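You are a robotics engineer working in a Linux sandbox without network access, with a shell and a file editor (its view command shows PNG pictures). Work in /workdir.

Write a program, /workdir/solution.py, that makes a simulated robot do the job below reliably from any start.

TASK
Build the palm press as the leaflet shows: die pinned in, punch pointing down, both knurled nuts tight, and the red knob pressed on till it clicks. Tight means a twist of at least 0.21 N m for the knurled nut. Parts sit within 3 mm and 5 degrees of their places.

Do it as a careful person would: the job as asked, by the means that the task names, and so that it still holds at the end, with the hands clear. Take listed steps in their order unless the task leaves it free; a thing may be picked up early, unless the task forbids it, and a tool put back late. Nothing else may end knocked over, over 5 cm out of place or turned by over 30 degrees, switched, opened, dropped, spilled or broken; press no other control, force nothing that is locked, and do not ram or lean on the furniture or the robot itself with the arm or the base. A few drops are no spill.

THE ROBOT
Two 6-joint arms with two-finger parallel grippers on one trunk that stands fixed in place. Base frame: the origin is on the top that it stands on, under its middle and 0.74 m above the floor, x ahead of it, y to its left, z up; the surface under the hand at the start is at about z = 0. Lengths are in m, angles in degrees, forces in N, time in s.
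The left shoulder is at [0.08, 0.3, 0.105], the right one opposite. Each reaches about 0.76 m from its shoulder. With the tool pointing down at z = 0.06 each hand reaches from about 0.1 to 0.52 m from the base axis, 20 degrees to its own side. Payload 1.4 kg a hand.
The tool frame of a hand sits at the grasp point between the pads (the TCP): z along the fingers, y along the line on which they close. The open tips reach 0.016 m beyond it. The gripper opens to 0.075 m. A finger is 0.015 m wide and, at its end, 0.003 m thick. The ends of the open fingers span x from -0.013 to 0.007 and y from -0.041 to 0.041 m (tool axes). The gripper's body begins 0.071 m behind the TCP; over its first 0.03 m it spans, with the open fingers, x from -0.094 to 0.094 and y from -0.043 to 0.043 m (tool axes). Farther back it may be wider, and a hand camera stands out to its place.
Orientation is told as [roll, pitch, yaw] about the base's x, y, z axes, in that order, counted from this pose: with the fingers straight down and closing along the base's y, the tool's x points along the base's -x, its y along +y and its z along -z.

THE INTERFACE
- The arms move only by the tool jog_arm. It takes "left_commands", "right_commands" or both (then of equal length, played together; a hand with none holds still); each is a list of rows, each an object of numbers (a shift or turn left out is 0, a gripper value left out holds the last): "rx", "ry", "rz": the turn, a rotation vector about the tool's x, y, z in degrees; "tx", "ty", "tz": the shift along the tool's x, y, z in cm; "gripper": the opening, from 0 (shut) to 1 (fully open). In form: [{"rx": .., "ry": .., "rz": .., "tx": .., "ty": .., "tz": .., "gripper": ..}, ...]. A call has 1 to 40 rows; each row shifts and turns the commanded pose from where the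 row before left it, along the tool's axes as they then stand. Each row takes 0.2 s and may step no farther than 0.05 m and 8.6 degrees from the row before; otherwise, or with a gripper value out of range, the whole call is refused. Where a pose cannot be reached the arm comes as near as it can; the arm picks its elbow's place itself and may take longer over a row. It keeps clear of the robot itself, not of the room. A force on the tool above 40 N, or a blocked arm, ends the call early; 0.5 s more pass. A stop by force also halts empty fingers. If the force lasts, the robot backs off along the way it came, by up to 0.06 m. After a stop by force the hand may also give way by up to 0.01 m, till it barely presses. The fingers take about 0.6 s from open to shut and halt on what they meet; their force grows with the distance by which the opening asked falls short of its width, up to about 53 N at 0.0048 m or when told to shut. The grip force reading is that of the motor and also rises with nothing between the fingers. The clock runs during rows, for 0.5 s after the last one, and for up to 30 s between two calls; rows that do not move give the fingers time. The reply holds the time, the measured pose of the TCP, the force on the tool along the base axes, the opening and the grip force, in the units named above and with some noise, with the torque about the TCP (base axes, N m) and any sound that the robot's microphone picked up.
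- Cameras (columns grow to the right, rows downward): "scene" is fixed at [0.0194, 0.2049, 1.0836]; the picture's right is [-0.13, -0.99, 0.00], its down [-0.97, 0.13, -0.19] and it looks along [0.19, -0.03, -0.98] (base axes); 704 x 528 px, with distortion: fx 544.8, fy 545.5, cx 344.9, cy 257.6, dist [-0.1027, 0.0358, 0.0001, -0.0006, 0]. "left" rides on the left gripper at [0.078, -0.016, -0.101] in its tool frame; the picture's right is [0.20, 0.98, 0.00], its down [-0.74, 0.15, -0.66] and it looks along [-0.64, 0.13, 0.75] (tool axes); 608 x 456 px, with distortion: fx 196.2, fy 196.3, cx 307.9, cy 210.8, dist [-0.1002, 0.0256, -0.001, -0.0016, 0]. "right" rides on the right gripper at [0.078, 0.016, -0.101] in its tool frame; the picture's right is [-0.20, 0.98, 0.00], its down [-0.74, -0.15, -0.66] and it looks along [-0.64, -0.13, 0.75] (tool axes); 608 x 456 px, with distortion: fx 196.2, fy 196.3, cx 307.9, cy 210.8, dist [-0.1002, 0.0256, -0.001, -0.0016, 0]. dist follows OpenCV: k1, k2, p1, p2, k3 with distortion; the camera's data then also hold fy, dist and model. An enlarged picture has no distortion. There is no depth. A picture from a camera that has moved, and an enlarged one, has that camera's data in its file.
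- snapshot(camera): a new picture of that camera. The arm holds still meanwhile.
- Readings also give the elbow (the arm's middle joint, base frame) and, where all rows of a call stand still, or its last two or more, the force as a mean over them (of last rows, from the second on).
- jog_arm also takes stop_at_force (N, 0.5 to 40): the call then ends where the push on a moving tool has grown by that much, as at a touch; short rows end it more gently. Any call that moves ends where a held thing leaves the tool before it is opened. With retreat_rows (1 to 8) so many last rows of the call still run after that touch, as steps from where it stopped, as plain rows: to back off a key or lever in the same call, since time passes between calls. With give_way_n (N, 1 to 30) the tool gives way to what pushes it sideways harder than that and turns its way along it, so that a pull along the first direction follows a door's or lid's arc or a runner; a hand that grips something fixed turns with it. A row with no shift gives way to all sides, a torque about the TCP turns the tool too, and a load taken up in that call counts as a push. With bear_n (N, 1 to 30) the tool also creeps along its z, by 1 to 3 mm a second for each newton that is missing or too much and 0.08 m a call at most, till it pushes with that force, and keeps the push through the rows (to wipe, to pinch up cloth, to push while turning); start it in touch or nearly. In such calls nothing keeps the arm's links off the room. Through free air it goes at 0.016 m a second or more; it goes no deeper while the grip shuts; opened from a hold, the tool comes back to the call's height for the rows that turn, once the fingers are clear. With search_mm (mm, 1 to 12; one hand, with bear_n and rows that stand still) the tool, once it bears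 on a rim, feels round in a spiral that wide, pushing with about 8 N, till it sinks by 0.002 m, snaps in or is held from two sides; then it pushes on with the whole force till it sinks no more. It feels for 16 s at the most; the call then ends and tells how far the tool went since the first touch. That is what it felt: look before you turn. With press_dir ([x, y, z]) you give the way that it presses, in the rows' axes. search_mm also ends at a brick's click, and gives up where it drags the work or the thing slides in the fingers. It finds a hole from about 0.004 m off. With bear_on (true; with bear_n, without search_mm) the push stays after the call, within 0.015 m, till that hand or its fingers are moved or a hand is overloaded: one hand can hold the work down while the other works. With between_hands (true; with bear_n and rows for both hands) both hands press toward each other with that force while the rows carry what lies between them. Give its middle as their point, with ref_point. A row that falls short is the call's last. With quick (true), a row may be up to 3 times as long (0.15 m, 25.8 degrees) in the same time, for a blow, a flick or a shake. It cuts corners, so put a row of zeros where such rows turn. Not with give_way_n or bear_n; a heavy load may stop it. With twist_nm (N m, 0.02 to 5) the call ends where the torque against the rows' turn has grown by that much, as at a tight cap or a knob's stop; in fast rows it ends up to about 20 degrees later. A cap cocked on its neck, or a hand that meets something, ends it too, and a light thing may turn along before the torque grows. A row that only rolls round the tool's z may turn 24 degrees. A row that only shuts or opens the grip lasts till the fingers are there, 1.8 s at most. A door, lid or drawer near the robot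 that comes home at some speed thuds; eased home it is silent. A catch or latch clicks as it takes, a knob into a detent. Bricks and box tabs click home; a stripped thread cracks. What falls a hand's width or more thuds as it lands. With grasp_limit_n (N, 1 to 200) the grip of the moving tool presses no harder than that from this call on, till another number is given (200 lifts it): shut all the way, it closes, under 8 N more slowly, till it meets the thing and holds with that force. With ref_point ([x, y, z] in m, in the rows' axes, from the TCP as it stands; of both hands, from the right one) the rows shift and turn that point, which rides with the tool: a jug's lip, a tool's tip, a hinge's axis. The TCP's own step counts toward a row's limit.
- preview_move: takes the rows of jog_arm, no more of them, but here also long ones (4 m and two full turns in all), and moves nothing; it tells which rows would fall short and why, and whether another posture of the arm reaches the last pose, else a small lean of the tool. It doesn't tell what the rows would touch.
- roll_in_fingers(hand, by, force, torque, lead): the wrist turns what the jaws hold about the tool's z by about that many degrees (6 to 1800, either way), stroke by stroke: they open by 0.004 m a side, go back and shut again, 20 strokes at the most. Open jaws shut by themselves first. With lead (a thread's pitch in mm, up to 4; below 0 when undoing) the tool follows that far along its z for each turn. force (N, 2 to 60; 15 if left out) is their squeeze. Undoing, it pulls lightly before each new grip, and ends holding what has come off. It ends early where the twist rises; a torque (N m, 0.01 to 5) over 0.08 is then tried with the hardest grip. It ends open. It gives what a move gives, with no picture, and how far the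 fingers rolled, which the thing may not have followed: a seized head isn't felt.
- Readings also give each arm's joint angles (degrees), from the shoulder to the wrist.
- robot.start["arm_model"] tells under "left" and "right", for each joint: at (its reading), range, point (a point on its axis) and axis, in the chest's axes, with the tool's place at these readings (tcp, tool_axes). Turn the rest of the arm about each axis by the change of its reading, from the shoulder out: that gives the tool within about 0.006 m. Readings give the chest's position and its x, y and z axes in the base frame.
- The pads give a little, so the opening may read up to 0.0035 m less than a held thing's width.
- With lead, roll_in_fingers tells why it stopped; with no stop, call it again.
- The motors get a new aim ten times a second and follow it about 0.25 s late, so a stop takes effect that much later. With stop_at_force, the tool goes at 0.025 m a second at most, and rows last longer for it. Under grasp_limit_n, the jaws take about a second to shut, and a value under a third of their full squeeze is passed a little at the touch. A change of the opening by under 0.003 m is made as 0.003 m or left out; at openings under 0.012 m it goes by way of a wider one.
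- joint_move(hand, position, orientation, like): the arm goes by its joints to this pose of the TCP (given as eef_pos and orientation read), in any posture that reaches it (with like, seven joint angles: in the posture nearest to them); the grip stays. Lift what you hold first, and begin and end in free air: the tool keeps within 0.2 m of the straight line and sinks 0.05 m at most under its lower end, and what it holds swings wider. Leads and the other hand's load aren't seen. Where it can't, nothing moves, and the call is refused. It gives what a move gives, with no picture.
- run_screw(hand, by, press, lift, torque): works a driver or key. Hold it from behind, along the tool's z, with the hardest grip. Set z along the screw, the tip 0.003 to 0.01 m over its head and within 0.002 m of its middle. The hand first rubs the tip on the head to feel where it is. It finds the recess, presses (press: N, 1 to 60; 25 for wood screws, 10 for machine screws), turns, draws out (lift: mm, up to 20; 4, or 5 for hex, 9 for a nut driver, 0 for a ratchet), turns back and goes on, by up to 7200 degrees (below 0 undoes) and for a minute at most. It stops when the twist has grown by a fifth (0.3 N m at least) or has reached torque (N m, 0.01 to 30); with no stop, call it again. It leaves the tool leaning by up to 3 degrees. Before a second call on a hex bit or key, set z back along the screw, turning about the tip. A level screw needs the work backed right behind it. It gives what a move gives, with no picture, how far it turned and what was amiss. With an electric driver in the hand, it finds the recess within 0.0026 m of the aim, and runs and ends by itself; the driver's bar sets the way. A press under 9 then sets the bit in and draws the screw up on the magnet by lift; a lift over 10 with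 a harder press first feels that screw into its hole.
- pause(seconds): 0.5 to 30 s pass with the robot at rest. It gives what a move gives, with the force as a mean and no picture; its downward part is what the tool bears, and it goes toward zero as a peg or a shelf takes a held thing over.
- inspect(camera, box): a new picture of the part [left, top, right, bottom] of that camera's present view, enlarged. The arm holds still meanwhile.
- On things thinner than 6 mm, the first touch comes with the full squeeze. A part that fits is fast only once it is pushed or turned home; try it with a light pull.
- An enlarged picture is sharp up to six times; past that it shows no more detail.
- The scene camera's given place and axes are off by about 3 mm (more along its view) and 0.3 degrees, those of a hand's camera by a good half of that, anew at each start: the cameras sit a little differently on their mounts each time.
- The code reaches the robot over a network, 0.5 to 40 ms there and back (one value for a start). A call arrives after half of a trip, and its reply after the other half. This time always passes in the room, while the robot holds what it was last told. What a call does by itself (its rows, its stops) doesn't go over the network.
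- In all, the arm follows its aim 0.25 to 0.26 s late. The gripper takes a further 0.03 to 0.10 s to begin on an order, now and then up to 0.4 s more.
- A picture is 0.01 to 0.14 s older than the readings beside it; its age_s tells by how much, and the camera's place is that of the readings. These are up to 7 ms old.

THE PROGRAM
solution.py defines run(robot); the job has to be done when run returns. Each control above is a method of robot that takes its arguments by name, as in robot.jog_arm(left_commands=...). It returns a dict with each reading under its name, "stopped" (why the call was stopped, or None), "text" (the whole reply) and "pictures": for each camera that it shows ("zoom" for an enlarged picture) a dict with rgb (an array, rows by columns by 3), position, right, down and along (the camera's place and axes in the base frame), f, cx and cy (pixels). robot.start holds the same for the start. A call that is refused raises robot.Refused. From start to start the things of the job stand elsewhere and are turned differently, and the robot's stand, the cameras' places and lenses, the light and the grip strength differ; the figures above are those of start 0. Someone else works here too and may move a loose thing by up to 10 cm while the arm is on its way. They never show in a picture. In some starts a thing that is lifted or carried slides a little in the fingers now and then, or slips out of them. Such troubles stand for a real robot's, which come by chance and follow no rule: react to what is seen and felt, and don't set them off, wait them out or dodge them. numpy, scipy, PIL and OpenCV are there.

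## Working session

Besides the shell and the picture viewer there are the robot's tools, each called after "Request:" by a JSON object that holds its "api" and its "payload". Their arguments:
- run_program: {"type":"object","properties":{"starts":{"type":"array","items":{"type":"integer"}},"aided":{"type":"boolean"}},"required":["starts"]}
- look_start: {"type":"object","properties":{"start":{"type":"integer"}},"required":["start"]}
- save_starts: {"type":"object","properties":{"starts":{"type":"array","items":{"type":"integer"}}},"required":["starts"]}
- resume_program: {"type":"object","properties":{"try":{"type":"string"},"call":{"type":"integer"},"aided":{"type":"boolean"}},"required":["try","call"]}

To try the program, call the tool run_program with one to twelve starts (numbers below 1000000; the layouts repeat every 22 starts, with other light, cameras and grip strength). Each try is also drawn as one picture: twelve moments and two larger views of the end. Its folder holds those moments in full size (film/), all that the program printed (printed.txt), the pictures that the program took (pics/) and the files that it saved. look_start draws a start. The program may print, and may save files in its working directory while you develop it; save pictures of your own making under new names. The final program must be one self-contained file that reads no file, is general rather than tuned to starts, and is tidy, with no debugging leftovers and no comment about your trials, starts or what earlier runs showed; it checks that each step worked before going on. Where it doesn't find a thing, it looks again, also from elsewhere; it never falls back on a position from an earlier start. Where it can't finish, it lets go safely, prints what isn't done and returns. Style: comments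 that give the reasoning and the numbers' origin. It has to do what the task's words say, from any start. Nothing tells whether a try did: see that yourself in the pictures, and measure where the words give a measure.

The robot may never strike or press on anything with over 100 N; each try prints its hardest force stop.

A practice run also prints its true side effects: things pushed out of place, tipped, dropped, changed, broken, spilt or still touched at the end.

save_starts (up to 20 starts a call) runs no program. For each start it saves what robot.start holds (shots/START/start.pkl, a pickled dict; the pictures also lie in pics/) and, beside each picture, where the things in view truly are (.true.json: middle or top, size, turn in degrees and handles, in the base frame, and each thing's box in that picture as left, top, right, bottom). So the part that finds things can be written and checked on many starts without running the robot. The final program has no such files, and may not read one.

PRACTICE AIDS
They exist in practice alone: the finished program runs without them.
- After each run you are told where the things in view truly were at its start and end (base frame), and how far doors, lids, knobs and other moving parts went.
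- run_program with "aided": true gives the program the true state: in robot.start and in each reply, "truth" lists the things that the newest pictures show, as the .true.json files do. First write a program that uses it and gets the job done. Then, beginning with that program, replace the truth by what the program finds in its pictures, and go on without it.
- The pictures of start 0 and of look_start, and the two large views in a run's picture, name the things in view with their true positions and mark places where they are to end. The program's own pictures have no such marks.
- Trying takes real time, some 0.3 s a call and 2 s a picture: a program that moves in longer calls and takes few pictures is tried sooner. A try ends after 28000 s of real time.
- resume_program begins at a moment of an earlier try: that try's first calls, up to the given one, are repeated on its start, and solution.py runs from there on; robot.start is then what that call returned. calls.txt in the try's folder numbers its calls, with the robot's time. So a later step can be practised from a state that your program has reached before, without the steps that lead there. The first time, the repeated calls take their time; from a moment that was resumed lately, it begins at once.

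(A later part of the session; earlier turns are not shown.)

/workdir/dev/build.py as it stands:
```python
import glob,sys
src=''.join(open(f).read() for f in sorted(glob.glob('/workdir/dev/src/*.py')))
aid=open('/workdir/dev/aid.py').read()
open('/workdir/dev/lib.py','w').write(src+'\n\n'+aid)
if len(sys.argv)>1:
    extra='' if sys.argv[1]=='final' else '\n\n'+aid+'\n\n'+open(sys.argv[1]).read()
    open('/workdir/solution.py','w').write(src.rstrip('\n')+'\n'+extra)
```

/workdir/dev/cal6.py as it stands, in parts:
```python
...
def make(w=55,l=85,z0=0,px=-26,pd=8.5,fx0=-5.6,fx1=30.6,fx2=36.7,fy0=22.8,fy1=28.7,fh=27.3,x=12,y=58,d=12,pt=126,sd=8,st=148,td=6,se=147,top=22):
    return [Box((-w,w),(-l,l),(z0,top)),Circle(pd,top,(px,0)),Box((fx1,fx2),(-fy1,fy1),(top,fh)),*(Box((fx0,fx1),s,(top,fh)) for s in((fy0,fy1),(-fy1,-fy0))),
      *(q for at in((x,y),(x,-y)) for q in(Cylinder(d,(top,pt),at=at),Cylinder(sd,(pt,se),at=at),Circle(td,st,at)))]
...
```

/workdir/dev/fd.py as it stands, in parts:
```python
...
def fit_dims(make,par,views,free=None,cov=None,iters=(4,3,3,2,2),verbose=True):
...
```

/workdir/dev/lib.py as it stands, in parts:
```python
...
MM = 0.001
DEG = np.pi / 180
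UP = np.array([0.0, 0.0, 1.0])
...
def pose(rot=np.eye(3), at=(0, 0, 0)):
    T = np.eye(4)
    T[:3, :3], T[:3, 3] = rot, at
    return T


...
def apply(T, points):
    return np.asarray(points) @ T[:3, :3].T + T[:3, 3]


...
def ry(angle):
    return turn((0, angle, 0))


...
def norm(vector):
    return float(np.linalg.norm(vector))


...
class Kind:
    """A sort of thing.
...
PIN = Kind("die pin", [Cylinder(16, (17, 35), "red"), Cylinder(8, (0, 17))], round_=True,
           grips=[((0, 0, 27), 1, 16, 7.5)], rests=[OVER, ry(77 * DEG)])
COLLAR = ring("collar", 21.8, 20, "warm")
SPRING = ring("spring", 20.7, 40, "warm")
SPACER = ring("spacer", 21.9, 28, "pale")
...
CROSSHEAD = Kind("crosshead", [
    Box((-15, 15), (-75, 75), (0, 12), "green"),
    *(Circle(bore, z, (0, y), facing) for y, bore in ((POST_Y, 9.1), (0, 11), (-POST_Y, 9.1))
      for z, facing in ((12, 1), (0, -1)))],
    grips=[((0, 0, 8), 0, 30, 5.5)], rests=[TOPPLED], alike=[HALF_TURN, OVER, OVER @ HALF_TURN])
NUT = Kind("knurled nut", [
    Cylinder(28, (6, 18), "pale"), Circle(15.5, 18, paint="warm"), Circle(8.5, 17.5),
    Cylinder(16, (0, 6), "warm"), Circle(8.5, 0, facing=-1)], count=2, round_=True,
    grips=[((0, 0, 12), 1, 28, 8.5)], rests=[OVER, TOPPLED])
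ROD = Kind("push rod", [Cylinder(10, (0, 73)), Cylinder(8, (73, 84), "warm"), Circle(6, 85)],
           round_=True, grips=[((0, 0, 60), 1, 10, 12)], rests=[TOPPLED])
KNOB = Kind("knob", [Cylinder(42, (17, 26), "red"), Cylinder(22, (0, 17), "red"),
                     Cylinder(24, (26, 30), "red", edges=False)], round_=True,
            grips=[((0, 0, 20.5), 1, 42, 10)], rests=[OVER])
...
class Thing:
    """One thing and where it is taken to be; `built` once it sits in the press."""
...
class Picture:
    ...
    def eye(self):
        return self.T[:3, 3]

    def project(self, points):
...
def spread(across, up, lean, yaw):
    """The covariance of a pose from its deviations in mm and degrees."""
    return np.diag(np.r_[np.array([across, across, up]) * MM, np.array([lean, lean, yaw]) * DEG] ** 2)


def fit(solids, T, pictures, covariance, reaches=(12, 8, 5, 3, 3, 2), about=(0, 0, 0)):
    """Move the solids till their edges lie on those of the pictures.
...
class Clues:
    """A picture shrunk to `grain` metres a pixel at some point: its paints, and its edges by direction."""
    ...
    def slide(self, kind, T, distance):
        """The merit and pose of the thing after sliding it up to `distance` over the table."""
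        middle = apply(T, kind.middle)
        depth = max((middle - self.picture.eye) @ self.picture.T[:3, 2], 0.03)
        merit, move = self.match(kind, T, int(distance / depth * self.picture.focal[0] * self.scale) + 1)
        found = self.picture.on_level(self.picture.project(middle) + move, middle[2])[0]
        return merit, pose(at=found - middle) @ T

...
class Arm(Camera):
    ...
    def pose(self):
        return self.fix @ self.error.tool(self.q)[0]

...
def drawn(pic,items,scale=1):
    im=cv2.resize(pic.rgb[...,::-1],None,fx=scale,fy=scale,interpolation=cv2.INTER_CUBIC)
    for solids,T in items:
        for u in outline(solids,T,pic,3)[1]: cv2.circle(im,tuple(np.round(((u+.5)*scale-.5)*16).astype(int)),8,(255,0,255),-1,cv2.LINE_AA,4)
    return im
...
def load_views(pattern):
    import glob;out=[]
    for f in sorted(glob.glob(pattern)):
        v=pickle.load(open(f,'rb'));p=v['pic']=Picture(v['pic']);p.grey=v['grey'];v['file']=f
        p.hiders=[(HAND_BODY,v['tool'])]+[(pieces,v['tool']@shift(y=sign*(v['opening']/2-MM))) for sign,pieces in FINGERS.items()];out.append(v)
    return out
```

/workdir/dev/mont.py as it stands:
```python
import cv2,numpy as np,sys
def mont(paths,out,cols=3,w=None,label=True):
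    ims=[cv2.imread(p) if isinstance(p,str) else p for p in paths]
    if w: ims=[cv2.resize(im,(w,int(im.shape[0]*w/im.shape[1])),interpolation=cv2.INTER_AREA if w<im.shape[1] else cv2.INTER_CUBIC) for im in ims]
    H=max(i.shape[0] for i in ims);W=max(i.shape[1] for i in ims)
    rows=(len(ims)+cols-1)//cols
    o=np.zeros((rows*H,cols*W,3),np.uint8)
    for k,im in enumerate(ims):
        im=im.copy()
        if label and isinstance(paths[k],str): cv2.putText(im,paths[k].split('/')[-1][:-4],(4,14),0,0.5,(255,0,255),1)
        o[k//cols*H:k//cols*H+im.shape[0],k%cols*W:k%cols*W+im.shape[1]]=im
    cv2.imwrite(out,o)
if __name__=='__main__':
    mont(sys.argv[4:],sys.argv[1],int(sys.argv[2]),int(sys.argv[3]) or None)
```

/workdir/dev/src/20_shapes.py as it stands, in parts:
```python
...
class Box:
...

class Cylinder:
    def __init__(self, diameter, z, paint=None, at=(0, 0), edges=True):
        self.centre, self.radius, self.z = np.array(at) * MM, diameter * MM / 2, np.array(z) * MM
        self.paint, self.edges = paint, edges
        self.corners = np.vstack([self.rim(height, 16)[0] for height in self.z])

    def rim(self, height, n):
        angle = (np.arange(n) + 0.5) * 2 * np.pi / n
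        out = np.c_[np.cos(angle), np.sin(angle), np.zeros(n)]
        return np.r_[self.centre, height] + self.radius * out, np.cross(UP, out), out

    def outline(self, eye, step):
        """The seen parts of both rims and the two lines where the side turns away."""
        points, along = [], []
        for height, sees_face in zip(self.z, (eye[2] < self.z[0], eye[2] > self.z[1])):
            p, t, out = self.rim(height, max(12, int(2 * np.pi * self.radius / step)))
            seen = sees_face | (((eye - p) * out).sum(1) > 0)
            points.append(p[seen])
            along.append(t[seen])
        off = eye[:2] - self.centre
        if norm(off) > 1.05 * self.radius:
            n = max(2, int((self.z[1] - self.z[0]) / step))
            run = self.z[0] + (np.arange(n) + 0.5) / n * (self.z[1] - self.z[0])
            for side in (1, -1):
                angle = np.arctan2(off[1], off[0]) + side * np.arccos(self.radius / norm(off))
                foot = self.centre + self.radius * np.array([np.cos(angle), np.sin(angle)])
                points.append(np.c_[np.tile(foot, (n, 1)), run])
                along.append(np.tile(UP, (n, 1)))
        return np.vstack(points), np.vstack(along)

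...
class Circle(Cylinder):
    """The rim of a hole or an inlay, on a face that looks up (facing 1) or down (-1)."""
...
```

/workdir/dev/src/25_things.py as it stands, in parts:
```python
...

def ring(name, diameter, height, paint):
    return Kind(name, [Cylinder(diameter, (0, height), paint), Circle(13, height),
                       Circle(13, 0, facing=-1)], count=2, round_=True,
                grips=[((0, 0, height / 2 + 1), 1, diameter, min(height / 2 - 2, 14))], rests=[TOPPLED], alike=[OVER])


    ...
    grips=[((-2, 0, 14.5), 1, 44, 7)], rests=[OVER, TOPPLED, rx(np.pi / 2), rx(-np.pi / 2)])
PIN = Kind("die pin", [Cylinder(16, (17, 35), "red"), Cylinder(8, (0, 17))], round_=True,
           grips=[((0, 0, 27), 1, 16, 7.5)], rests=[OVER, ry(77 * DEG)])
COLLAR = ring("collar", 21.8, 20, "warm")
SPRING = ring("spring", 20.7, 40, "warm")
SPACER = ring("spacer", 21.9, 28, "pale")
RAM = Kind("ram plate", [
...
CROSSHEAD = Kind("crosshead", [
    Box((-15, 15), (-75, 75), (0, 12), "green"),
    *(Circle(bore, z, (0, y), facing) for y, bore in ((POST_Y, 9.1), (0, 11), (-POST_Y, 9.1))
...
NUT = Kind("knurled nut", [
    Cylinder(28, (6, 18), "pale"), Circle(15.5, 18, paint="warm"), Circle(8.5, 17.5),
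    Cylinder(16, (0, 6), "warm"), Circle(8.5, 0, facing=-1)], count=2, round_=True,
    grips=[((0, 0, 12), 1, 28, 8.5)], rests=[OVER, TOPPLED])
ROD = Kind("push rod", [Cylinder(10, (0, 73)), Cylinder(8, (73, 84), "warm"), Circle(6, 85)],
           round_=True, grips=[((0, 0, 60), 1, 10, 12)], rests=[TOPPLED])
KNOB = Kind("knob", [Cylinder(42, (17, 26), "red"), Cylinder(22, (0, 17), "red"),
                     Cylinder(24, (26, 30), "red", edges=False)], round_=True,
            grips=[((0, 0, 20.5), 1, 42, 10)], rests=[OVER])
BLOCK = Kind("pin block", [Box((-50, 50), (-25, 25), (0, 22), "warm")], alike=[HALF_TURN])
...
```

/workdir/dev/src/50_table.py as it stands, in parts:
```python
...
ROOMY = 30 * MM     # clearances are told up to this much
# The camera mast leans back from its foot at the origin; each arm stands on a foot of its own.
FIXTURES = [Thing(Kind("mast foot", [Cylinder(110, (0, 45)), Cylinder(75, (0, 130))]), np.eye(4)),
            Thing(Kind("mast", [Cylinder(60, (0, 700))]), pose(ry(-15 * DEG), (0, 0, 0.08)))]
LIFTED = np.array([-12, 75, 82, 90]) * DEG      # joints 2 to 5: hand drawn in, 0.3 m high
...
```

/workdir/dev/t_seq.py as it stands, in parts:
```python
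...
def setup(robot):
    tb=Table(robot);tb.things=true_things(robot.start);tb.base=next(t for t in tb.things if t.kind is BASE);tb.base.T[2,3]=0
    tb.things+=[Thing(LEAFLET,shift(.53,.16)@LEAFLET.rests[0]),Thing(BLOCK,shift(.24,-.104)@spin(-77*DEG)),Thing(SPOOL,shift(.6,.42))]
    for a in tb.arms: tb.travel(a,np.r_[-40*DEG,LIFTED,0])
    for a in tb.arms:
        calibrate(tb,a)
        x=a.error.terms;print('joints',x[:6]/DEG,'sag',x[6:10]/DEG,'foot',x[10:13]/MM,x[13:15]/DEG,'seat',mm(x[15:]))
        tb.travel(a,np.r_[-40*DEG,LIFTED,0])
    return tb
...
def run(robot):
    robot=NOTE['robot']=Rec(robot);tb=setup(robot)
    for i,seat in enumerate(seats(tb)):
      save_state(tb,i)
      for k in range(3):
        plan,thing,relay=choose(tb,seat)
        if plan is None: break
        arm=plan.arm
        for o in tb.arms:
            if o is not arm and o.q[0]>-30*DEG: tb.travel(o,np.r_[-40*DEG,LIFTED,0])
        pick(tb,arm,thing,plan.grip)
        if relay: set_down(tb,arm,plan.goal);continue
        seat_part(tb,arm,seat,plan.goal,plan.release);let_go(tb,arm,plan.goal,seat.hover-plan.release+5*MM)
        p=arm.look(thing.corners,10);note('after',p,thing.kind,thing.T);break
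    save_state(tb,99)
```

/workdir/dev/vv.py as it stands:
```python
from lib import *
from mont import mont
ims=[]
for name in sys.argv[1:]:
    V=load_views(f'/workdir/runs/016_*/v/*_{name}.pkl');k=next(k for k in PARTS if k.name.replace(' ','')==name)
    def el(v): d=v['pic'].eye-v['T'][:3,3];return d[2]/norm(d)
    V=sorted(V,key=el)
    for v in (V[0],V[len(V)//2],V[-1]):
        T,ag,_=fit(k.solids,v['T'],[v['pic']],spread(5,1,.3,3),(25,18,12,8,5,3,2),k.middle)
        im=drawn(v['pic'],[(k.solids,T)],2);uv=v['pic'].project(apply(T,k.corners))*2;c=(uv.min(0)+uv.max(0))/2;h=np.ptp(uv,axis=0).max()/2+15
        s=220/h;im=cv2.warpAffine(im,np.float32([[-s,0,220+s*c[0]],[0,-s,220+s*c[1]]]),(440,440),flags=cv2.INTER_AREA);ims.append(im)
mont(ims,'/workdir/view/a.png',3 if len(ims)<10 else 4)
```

View /workdir/view/a.png

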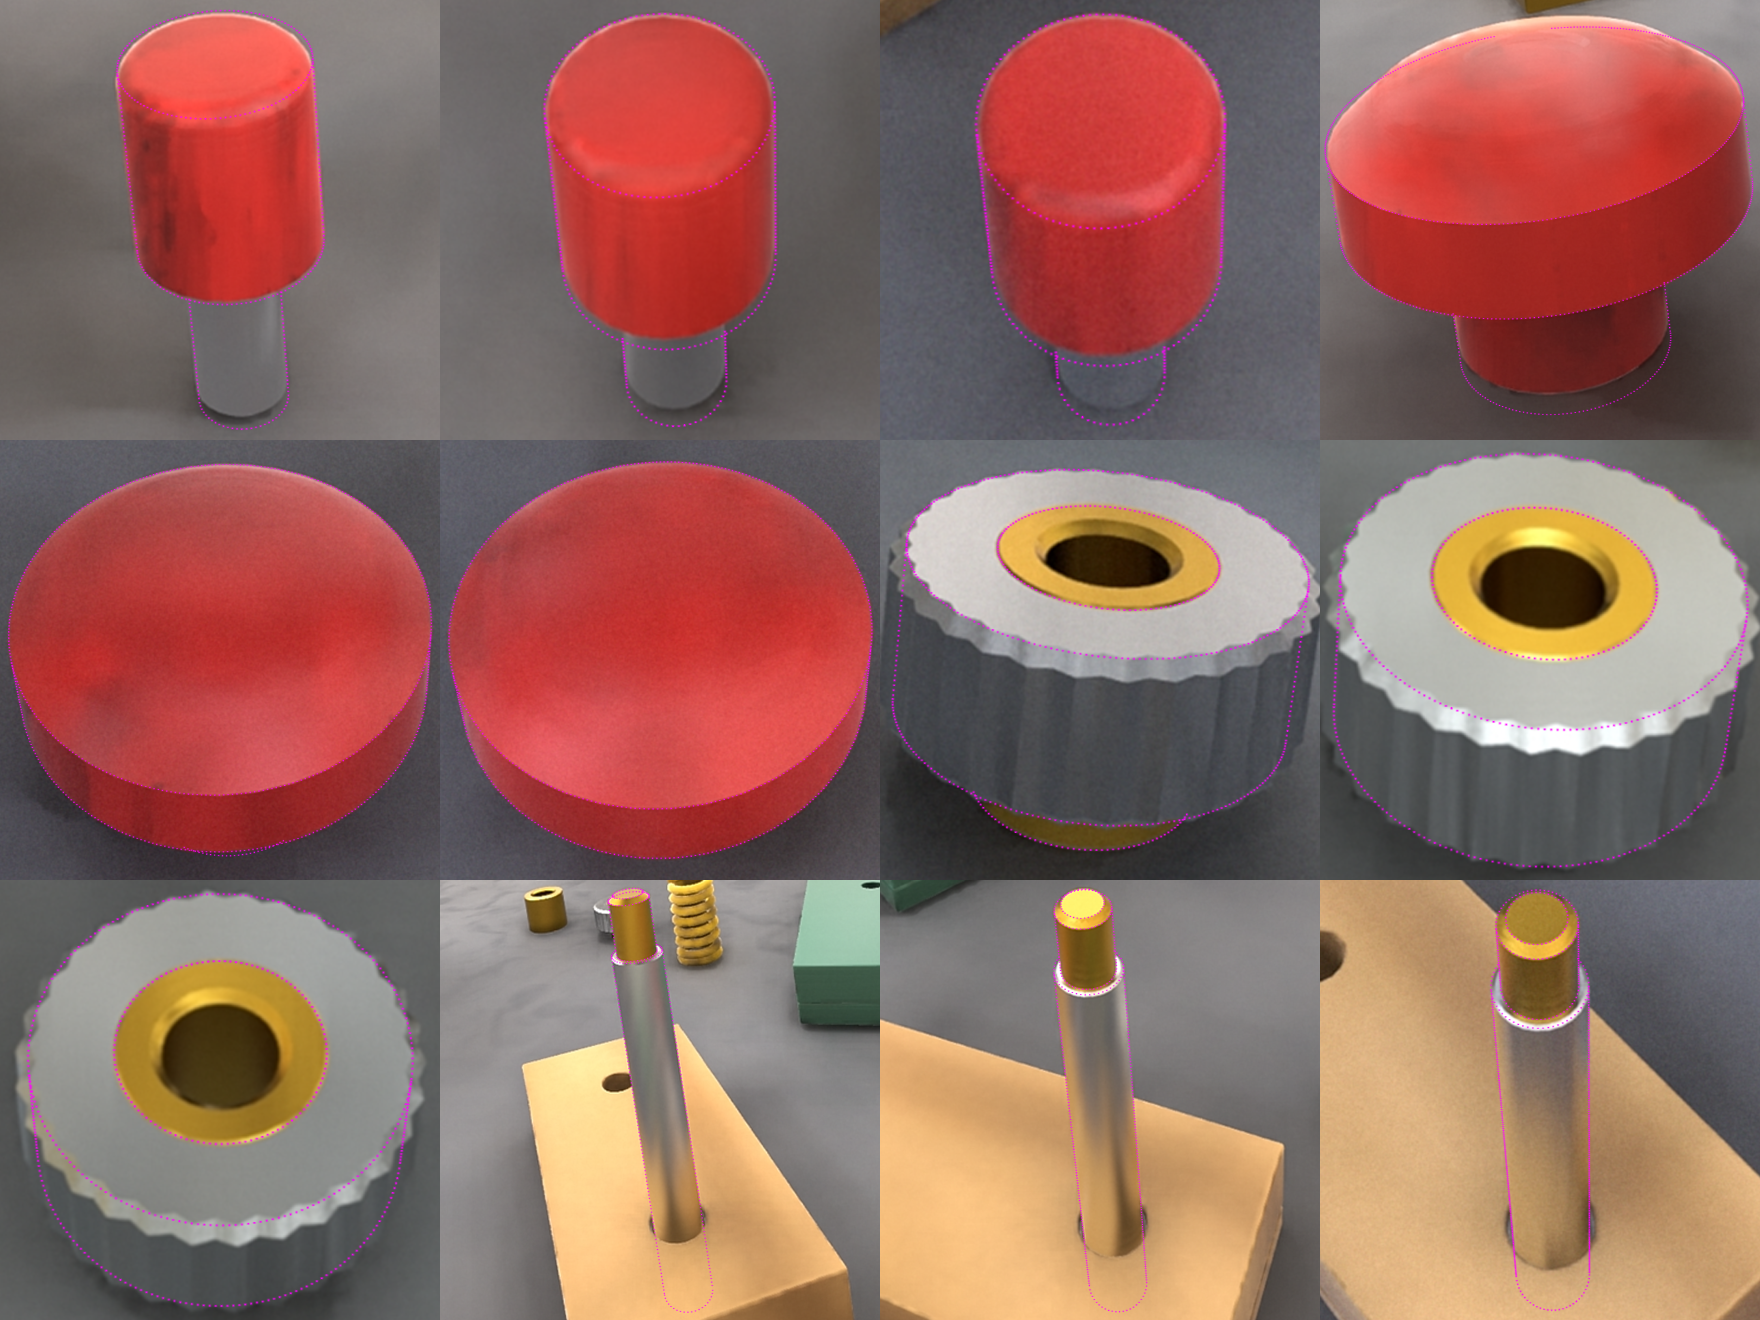

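```bash
cd /workdir/dev; python3 vv.py collar spacer spring ramplate
```

```text
Traceback (most recent call last):
  File "/workdir/dev/vv.py", line 8, in <module>
    for v in (V[0],V[len(V)//2],V[-1]):
              ~^^^
IndexError: list index out of range
```

View /workdir/view/a.png

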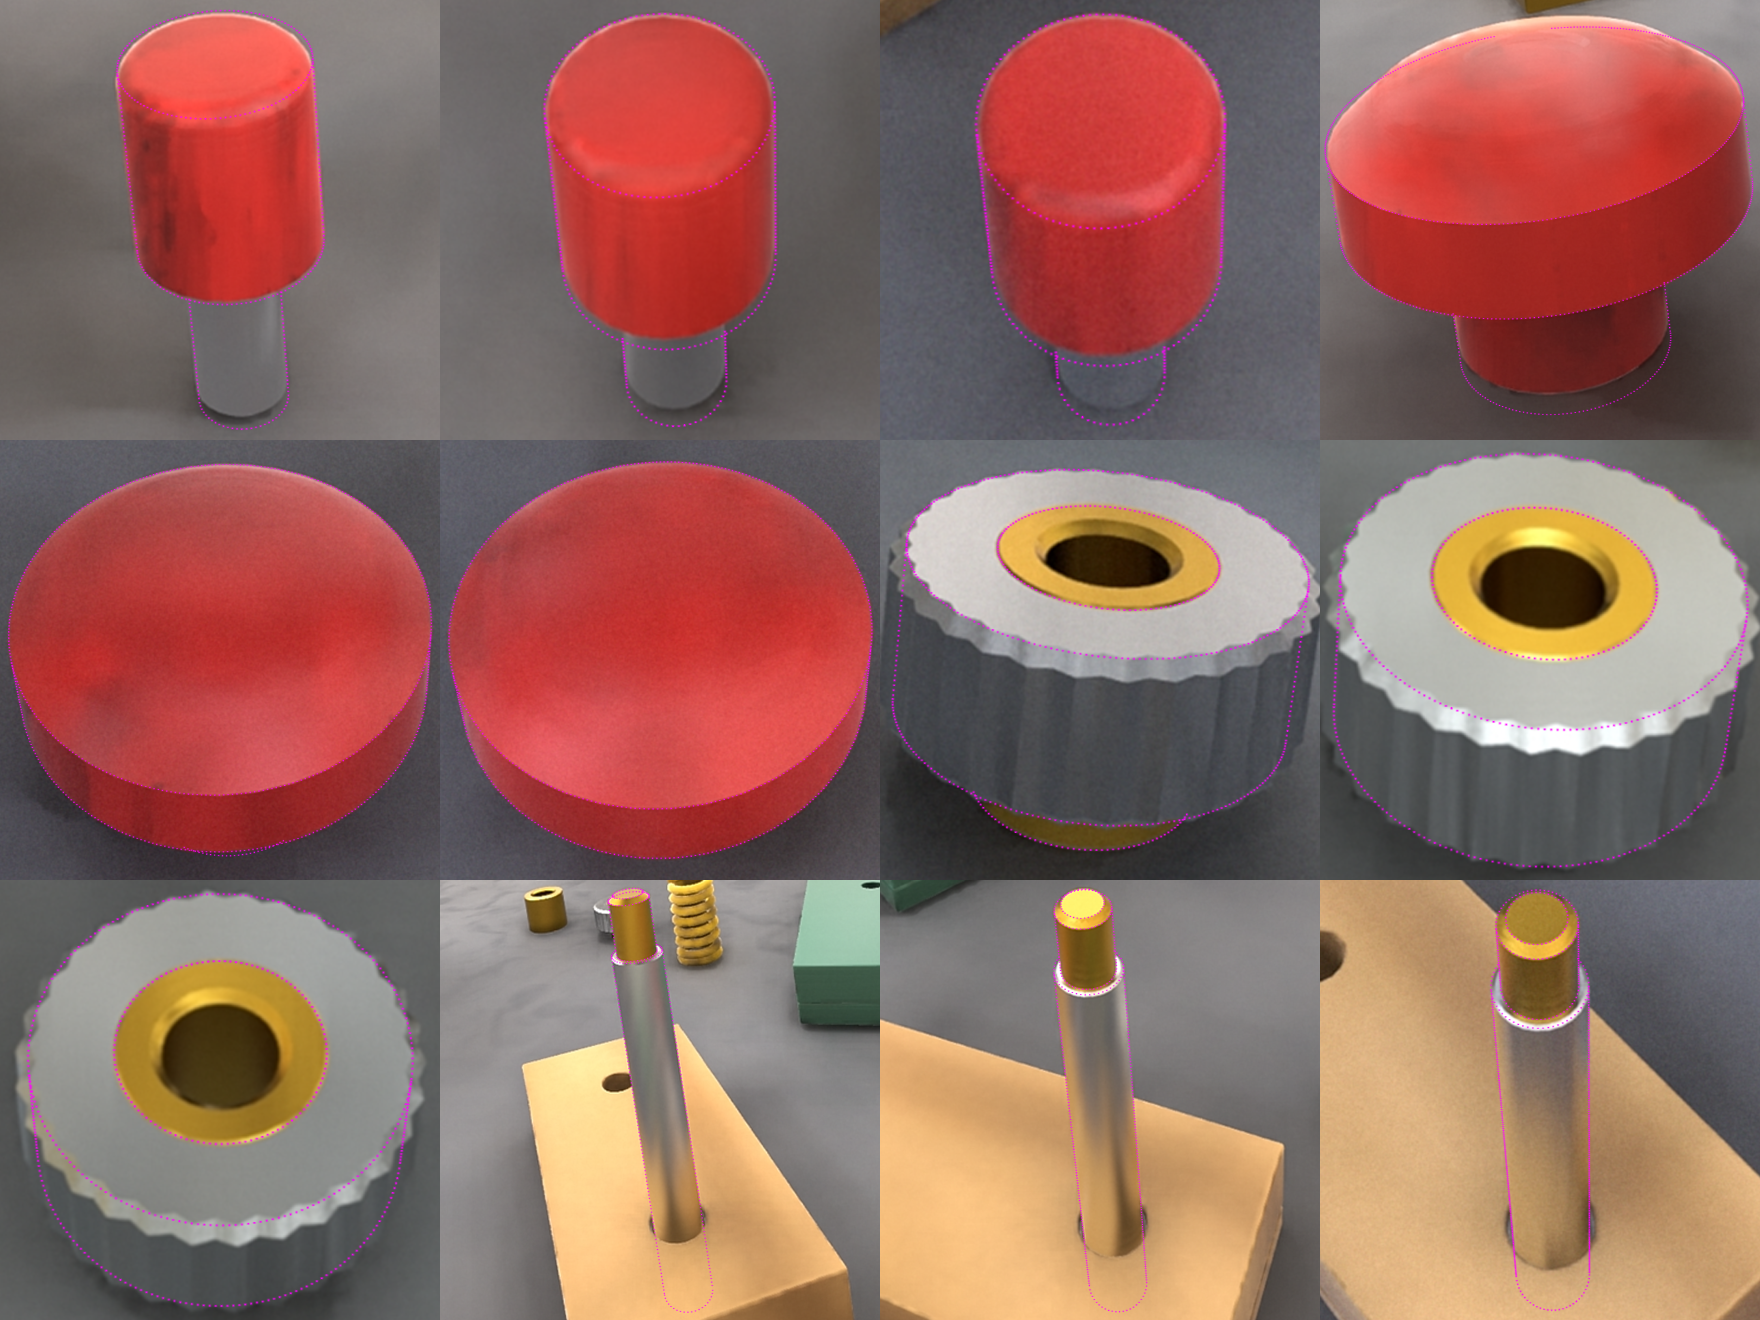

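```bash
cd /workdir/dev; python3 - <<'E'
p='src/20_shapes.py';s=open(p).read()
s=s.replace('''class Cylinder:
    def __init__(self, diameter, z, paint=None, at=(0, 0), edges=True):
        self.centre, self.radius, self.z = np.array(at) * MM, diameter * MM / 2, np.array(z) * MM
        self.paint, self.edges = paint, edges
        self.corners = np.vstack([self.rim(height, 16)[0] for height in self.z])
''','''class Cylinder:
    """Upright, from z[0] to z[1], with bevels of 45 degrees added on at its foot and its top."""

    def __init__(self, diameter, z, paint=None, at=(0, 0), edges=True, bevels=(0, 0)):
        self.centre, self.radius, self.z = np.array(at) * MM, diameter * MM / 2, np.array(z) * MM
        self.paint, self.edges, self.bevels = paint, edges, np.array(bevels) * MM
        self.corners = np.vstack([self.rim(height, 16)[0] for height in self.z + self.bevels * [-1, 1]])
''')
s=s.replace('''        for height, sees_face in zip(self.z, (eye[2] < self.z[0], eye[2] > self.z[1])):
            p, t, out = self.rim(height, max(12, int(2 * np.pi * self.radius / step)))
            seen = sees_face | (((eye - p) * out).sum(1) > 0)
            points.append(p[seen])
            along.append(t[seen])
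''','''        for height, bevel, sense in zip(self.z, self.bevels, (-1, 1)):
            p, t, out = self.rim(height, max(12, int(2 * np.pi * self.radius / step)))
            side, face = ((eye - p) * out).sum(1), (eye[2] - height) * sense
            rims = [(p, (side > 0) | (face + side * (bevel > 0) > 0))]
            if bevel:
                rims.append((p + bevel * (sense * UP - out), (face + side > 0) | (face > bevel)))
            points += [rim[seen] for rim, seen in rims]
            along += [t[seen] for _, seen in rims]
''')
open(p,'w').write(s)
p='src/50_table.py';s=open(p).read()
s=s.replace('''# The camera mast leans back from its foot at the origin; each arm stands on a foot of its own.
''','''# The camera mast leans back from its foot at the origin; each arm stands on a foot of its own.
# The table stands in a corner: walls rise a little beyond its far edge and its right edge.
''').replace('''pose(ry(-15 * DEG), (0, 0, 0.08)))]''','''pose(ry(-15 * DEG), (0, 0, 0.08))),
            Thing(Kind("far wall", [Box((700, 800), (-900, 900), (0, 900))]), np.eye(4)),
            Thing(Kind("right wall", [Box((-500, 800), (-700, -560), (0, 900))]), np.eye(4))]''')
open(p,'w').write(s)
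E
python3 build.py; cat > fd2.py <<'E'
from fd import *
from mont import mont
def views(name,k):
    V=load_views(f'/workdir/runs/016_*/v/*_{name}.pkl');out=[]
    for v in V:
        m,T=Clues(v['pic'],apply(v['T'],k.middle),k.radius/25).slide(k,v['T'],8*MM)
        if m<.35: continue
        v['T']=T;v['T0']=T.copy();v['cov0']=spread(5,.8,.25,3);out.append(v)
    return out
def show(model,V):
    def el(v): d=v['pic'].eye-v['T'][:3,3];return d[2]/norm(d)
    V=sorted(V,key=el)
    for v in (V[0],V[-1]):
        im=drawn(v['pic'],[(model,v['T'])],2);uv=v['pic'].project(apply(v['T'],np.vstack([s.corners for s in model])))*2;c=(uv.min(0)+uv.max(0))/2;h=np.ptp(uv,axis=0).max()/2+15
        s=190/h;ims.append(cv2.warpAffine(im,np.float32([[-s,0,190+s*c[0]],[0,-s,190+s*c[1]]]),(380,380),flags=cv2.INTER_AREA))
ims=[]
def go(name,k,make,par,free=None):
    V=views(name,k)
    for v in V: v['T']=fit(make(**par),v['T'],[v['pic']],v['cov0'],(14,10,7,5))[0]
    print(name,len(V),end=' ');par=fit_dims(make,par,V,free,iters=(5,4,3,3,2,2));show(make(**par),V)
    print('   dz',np.array([(v['T'][2,3]-v['T0'][2,3])*1000 for v in V]))
go('diepin',PIN,lambda d,z0,b,s,c:[Cylinder(d,(z0,35-b),bevels=(0,b)),Cylinder(s,(c,z0),bevels=(c,0))],dict(d=16,z0=17,b=1.2,s=8,c=1.2))
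go('knob',KNOB,lambda d,z0,z1,s,c:[Cylinder(d,(z0,z1)),Cylinder(s,(c,z0),bevels=(c,0)),Cylinder(30,(z1,28),edges=False)],dict(d=42,z0=16,z1=24.5,s=21,c=.6))
go('knurlednut',NUT,lambda d,z0,z1,b,i,h,zh,hub:[Cylinder(d,(z0,z1),bevels=(0,b)),Circle(i,18),Circle(h,zh),Cylinder(hub,(0,z0))],dict(d=28.5,z0=6,z1=16.6,b=1,i=15,h=8.3,zh=17,hub=16))
for name,k,H in (('collar',COLLAR,20),('spacer',SPACER,28)):
    go(name,k,lambda d,z0,z1,h,zh:[Cylinder(d,(z0,z1)),Circle(h,zh)],dict(d=21.8,z0=0,z1=H,h=13,zh=H))
go('spring',SPRING,lambda d,z0,z1,h,zh:[Cylinder(d,(z0,z1)),Circle(h,zh)],dict(d=20.5,z0=1,z1=39,h=13,zh=39))
go('pushrod',ROD,lambda d,z1,t,b:[Cylinder(d,(17,z1)),Cylinder(t,(z1,85-b),bevels=(0,b))],dict(d=10,z1=73,t=8,b=1))
go('crosshead',CROSSHEAD,lambda w,l,h,a,b,y:[Box((-w,w),(-l,l),(0,h)),Circle(a,h,(0,y)),Circle(a,h,(0,-y)),Circle(b,h)],dict(w=15,l=75,h=12,a=9.1,b=11,y=58))
mont(ims,'/workdir/view/a.png',4)
E
python3 fd2.py
```

```text
diepin 8 0.72 {'d': 15.98, 'z0': 17.01, 'b': 1.26, 's': 8.08, 'c': 1.34}
   dz [ 0.13  0.44  0.33  0.06 -0.21 -0.39  0.15 -0.58]
knob 8 0.96 {'d': 42.01, 'z0': 15.05, 'z1': 24.07, 's': 22.04, 'c': 0.44}
   dz [ 0.89  0.64  0.46  0.41 -0.42 -1.   -0.4  -0.8 ]
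knurlednut 11 0.61 {'d': 29.71, 'z0': 6.75, 'z1': 16.98, 'b': 1.01, 'i': 15.68, 'h': 8.66, 'zh': 17.38, 'hub': 15.68}
   dz [-0.01 -0.49 -0.4   0.06  1.06  0.38  1.21  0.99 -0.53 -0.4  -1.  ]
collar 12 0.74 {'d': 21.76, 'z0': 0.7, 'z1': 20.24, 'h': 12.86, 'zh': 19.81}
   dz [ 0.49  0.2  -0.37 -0.04 -0.41  0.22 -0.38 -0.18  0.57  0.3  -0.24 -0.14]
spacer 15 0.92 {'d': 22.0, 'z0': 0.83, 'z1': 28.04, 'h': 12.78, 'zh': 27.74}
   dz [ 0.23  0.08  0.07  0.05  0.51  0.55 -0.45  0.37  0.42  0.31  0.45 -0.79 -0.64 -0.56 -0.59]
spring 9 0.55 {'d': 20.52, 'z0': 1.39, 'z1': 39.21, 'h': 12.91, 'zh': 39.35}
   dz [-1.08 -0.3   0.7   0.25  0.66 -0.08  0.48 -0.59 -0.04]
pushrod 7 0.91 {'d': 9.74, 'z1': 72.93, 't': 7.76, 'b': 0.96}
   dz [2.05 1.23 1.04 1.42 1.43 0.74 0.01]
crosshead 4 0.87 {'w': 14.86, 'l': 74.93, 'h': 11.73, 'a': 9.17, 'b': 11.14, 'y': 58.01}
   dz [ 1.35 -0.36 -0.37 -0.21]
```

View /workdir/view/a.png

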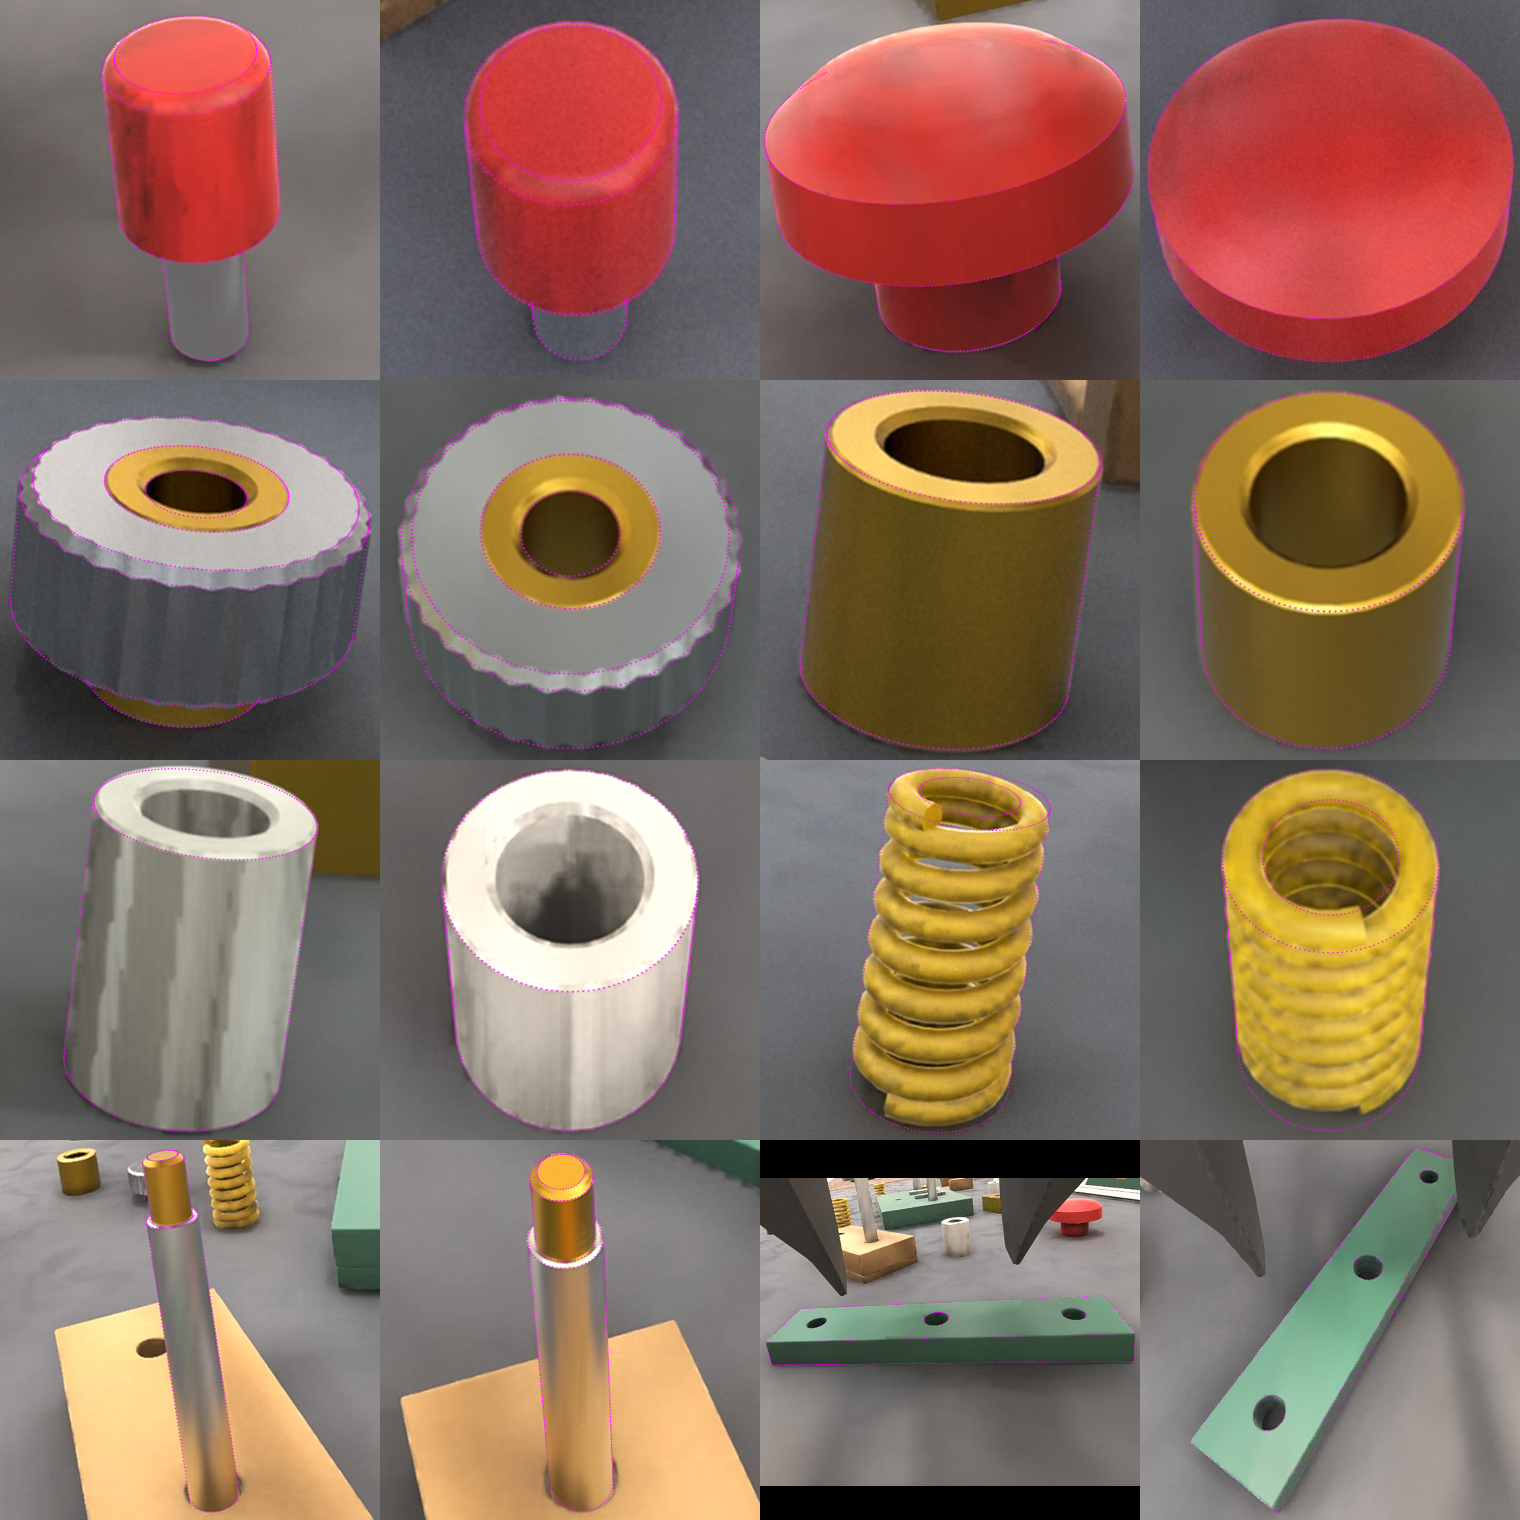

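```bash
cd /workdir/dev; python3 - <<'E'
p='src/25_things.py';s=open(p).read()
def rep(a,b):
    global s
    assert a in s,a
    s=s.replace(a,b)
rep('''def ring(name, diameter, height, paint):
    return Kind(name, [Cylinder(diameter, (0, height), paint), Circle(13, height),
                       Circle(13, 0, facing=-1)], count=2, round_=True,''','''def ring(name, diameter, height, rounding, paint):
    return Kind(name, [Cylinder(diameter, (rounding, height - rounding), paint), Circle(12.9, height),
                       Circle(12.9, 0, facing=-1)], count=2, round_=True,''')
rep('''[Cylinder(16, (17, 35), "red"), Cylinder(8, (0, 17))], round_=True,''','''[Cylinder(16, (17, 33.75), "red", bevels=(0, 1.25)),
                       Cylinder(8, (1.3, 17), bevels=(1.3, 0))], round_=True,''')
rep('21.8, 20, "warm"','21.8, 20, 0.25, "warm"');rep('20.7, 40, "warm"','20.5, 40, 1.1, "warm"');rep('21.9, 28, "pale"','22, 28, 0.4, "pale"')
rep('''    Cylinder(28, (6, 18), "pale"), Circle(15.5, 18, paint="warm"), Circle(8.5, 17.5),
    Cylinder(16, (0, 6), "warm"), Circle(8.5, 0, facing=-1)], count=2, round_=True,
    grips=[((0, 0, 12), 1, 28, 8.5)]''','''    Cylinder(29.6, (6.7, 17), "pale", bevels=(0, 1)), Circle(15.7, 18, paint="warm"), Circle(8.6, 17.4),
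    Cylinder(15.7, (0, 6.7), "warm"), Circle(8.6, 0.6, facing=-1)], count=2, round_=True,
    grips=[((0, 0, 12), 1, 29, 8.5)]''')
rep('''[Cylinder(10, (0, 73)), Cylinder(8, (73, 84), "warm"), Circle(6, 85)],''','''[Cylinder(9.85, (1, 73), bevels=(1, 0)), Cylinder(7.85, (73, 84), "warm", bevels=(0, 1))],''')
rep('''[Cylinder(42, (17, 26), "red"), Cylinder(22, (0, 17), "red"),
                     Cylinder(24, (26, 30), "red", edges=False)], round_=True,
            grips=[((0, 0, 20.5), 1, 42, 10)]''','''[Cylinder(42, (15, 24), "red"), Cylinder(22, (0.2, 15), "red"),
                     Cylinder(30, (24, 27.5), "red", edges=False), Cylinder(14, (24, 30), "red", edges=False)],
            round_=True, grips=[((0, 0, 19.5), 1, 42, 10)]''')
rep('Box((-15, 15), (-75, 75), (0, 12), "green")','Box((-14.9, 14.9), (-74.9, 74.9), (0, 12), "green")')
open(p,'w').write(s)
E
sed -i 's/np.r_\[-40\*DEG,LIFTED,0\]/np.r_[-25*DEG,LIFTED,0]/g; s/o.q\[0\]>-30\*DEG/o.q[0]>-20*DEG/' t_seq.py; python3 build.py t_seq.py; python3 -c "import lib"
```

```text
(no output)
```

Request:
{"api": "run_program", "payload": {"starts": [0], "aided": true}}

```text
start 0: the program crashed; ended at 700 s after 529 calls; force stops 0; side effects: pp head is still touched; picture: runs/017_start0/film.png
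truly, at the start (base frame, m): brass die middle [0.212, 0.49, 0.01], turned 134.0 degrees; red die pin middle [0.373, -0.069, 0.018], turned -87.0 degrees; ram plate middle [0.198, 0.298, 0.019], turned 155.0 degrees; green crosshead middle [0.432, 0.061, 0.006], turned -96.0 degrees; push rod middle [0.246, -0.13, 0.049], turned -77.0 degrees; brass collar middle [0.164, 0.068, 0.01], turned 163.0 degrees; yellow press spring middle [0.494, 0.399, 0.02], turned -162.0 degrees; white spacer middle [0.402, -0.275, 0.014], turned -38.0 degrees; brass collar middle [0.374, 0.182, 0.01], turned -120.0 degrees; yellow press spring middle [0.261, 0.212, 0.02], turned -46.0 degrees; white spacer middle [0.377, 0.061, 0.014], turned 76.0 degrees; red palm knob middle [0.383, -0.146, 0.015], turned 59.0 degrees; knurled nut middle [0.141, 0.139, 0.009], turned 172.0 degrees; knurled nut middle [0.149, -0.073, 0.009], turned 158.0 degrees; wooden rest middle [0.405, 0.29, 0.012], turned -90.0 degrees; press base middle [0.285, 0.08, 0.074], turned -90.0 degrees
truly, at the end (base frame, m): brass die middle [0.281, 0.08, 0.034], turned -90.0 degrees; red die pin middle [0.259, 0.08, 0.031], turned -105.0 degrees; ram plate middle [0.297, 0.081, 0.087], turned 90.0 degrees; green crosshead middle [0.296, 0.078, 0.154], turned -90.0 degrees; push rod middle [0.246, -0.13, 0.049], turned -77.0 degrees; brass collar middle [0.297, 0.138, 0.034], turned -172.0 degrees; yellow press spring middle [0.297, 0.022, 0.064], turned -151.0 degrees; white spacer middle [0.297, 0.022, 0.112], turned 4.0 degrees; brass collar middle [0.297, 0.022, 0.034], turned -164.0 degrees; yellow press spring middle [0.296, 0.138, 0.064], turned -15.0 degrees; white spacer middle [0.297, 0.138, 0.112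], turned -1.0 degrees; red palm knob middle [0.383, -0.146, 0.015], turned 59.0 degrees; knurled nut middle [0.141, 0.139, 0.009], turned 172.0 degrees; knurled nut middle [0.149, -0.073, 0.009], turned 158.0 degrees; press base middle [0.285, 0.08, 0.074], turned -90.0 degrees; pin block middle [0.24, -0.104, 0.011], turned -77.0 degrees
0.07 -0.74 -0.19  0.01]
477 held#139 crosshead ag=0.85 moved=[-0.14 -0.24  0.13 -0.06  0.    0.  ] grip=[ 0.79  0.14 16.49]
478 base#140 press base ag=0.93 moved=[-0.19 -0.07  0.1   0.02  0.05  0.01]
487 start  off=[-0.44 -0.28 -0.56 -0.1   0.09 -0.  ]
488 lower  aim=18.9mm off=[-0.75 -0.94  1.07 -0.2   0.26 -0.01] force=[4.7, 5.2, 2.7]
489 lower  aim=16.0mm off=[-0.9  -0.75  4.38  0.39 -0.27 -0.08] force=[3.9, 5.1, 3.8]
490 lower  aim=16.4mm off=[-1.12 -0.57  3.96  0.29 -0.27  0.02] force=[-0.1, -1.6, -2.3]
492 held#141 crosshead ag=0.86 moved=[ 0.14  0.37 -0.07  0.31 -0.15  0.02] grip=[ 0.53  0.01 16.72]
493 base#142 press base ag=0.94 moved=[-0.52  0.47  0.31  0.15  0.15  0.09]
502 start  off=[-0.61  1.14  0.36  0.26 -0.18  0.05]
503 lower  aim=19.9mm off=[ 0.33  0.36  4.43  0.75 -0.54 -0.02] force=[2.9, 4.2, 1.5]
504 lower  aim=20.3mm off=[-0.19  0.85  3.66  0.65 -0.54 -0.03] force=[-3.3, -3.7, -5.4]
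506 held#143 crosshead ag=0.72 moved=[-0.58 -0.18 -2.37  0.61  0.07  0.39] grip=[ 1.91  0.56 18.66]
507 base#144 press base ag=0.92 moved=[ 0.02  0.01  0.08  0.01 -0.01  0.01]
510 start  off=[-0.26  0.   -0.61 -0.    0.02 -0.04]
511 lower  aim=18.9mm off=[ 1.4   0.79  2.76  0.38 -0.35 -0.01] force=[0.8, 1.7, -0.1]
512 lower  aim=17.6mm off=[ 0.46  1.12  3.54  0.68 -0.62  0.06] force=[4.3, 4.5, 2.8]
513 lower  aim=17.2mm off=[ 1.37  0.99  3.99  0.68 -0.53 -0.1 ] force=[-0.6, -0.6, -0.5]
515 held#145 crosshead ag=0.83 moved=[ 0.4  -0.33 -0.95 -0.82  0.1  -0.42] grip=[ 2.58  0.13 19.38]
516 base#146 press base ag=0.90 moved=[ 0.68 -0.03 -0.2  -0.02 -0.16 -0.12]
525 start  off=[ 0.51  0.05 -0.33 -0.06  0.01 -0.  ]
526 lower  aim=19.2mm off=[-1.12  0.38  1.4  -0.06  0.01  0.2 ] force=[4.3, 4.7, -0.1]
527 lower  aim=16.6mm off=[-0.23 -0.    4.11  0.63 -0.45  0.08] force=[4.7, 3.4, 2.2]
528 lower  aim=16.7mm off=[ 0.3  -0.18  3.84  0.43 -0.44 -0.03] force=[-3.6, -4.9, -5.1]
Traceback (most recent call last):
  File "solution.py", line 1620, in run
    seat_part(tb,arm,seat,plan.goal,plan.release);let_go(tb,arm,plan.goal,seat.hover-plan.release+5*MM)
    ~~~~~~~~~^^^^^^^^^^^^^^^^^^^^^^^^^^^^^^^^^^^^
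  File "solution.py", line 1455, in seat_part
    raise Trouble(f"the {thing.kind.name} does not go in")
<run_path>.Trouble: the crosshead does not go in
```

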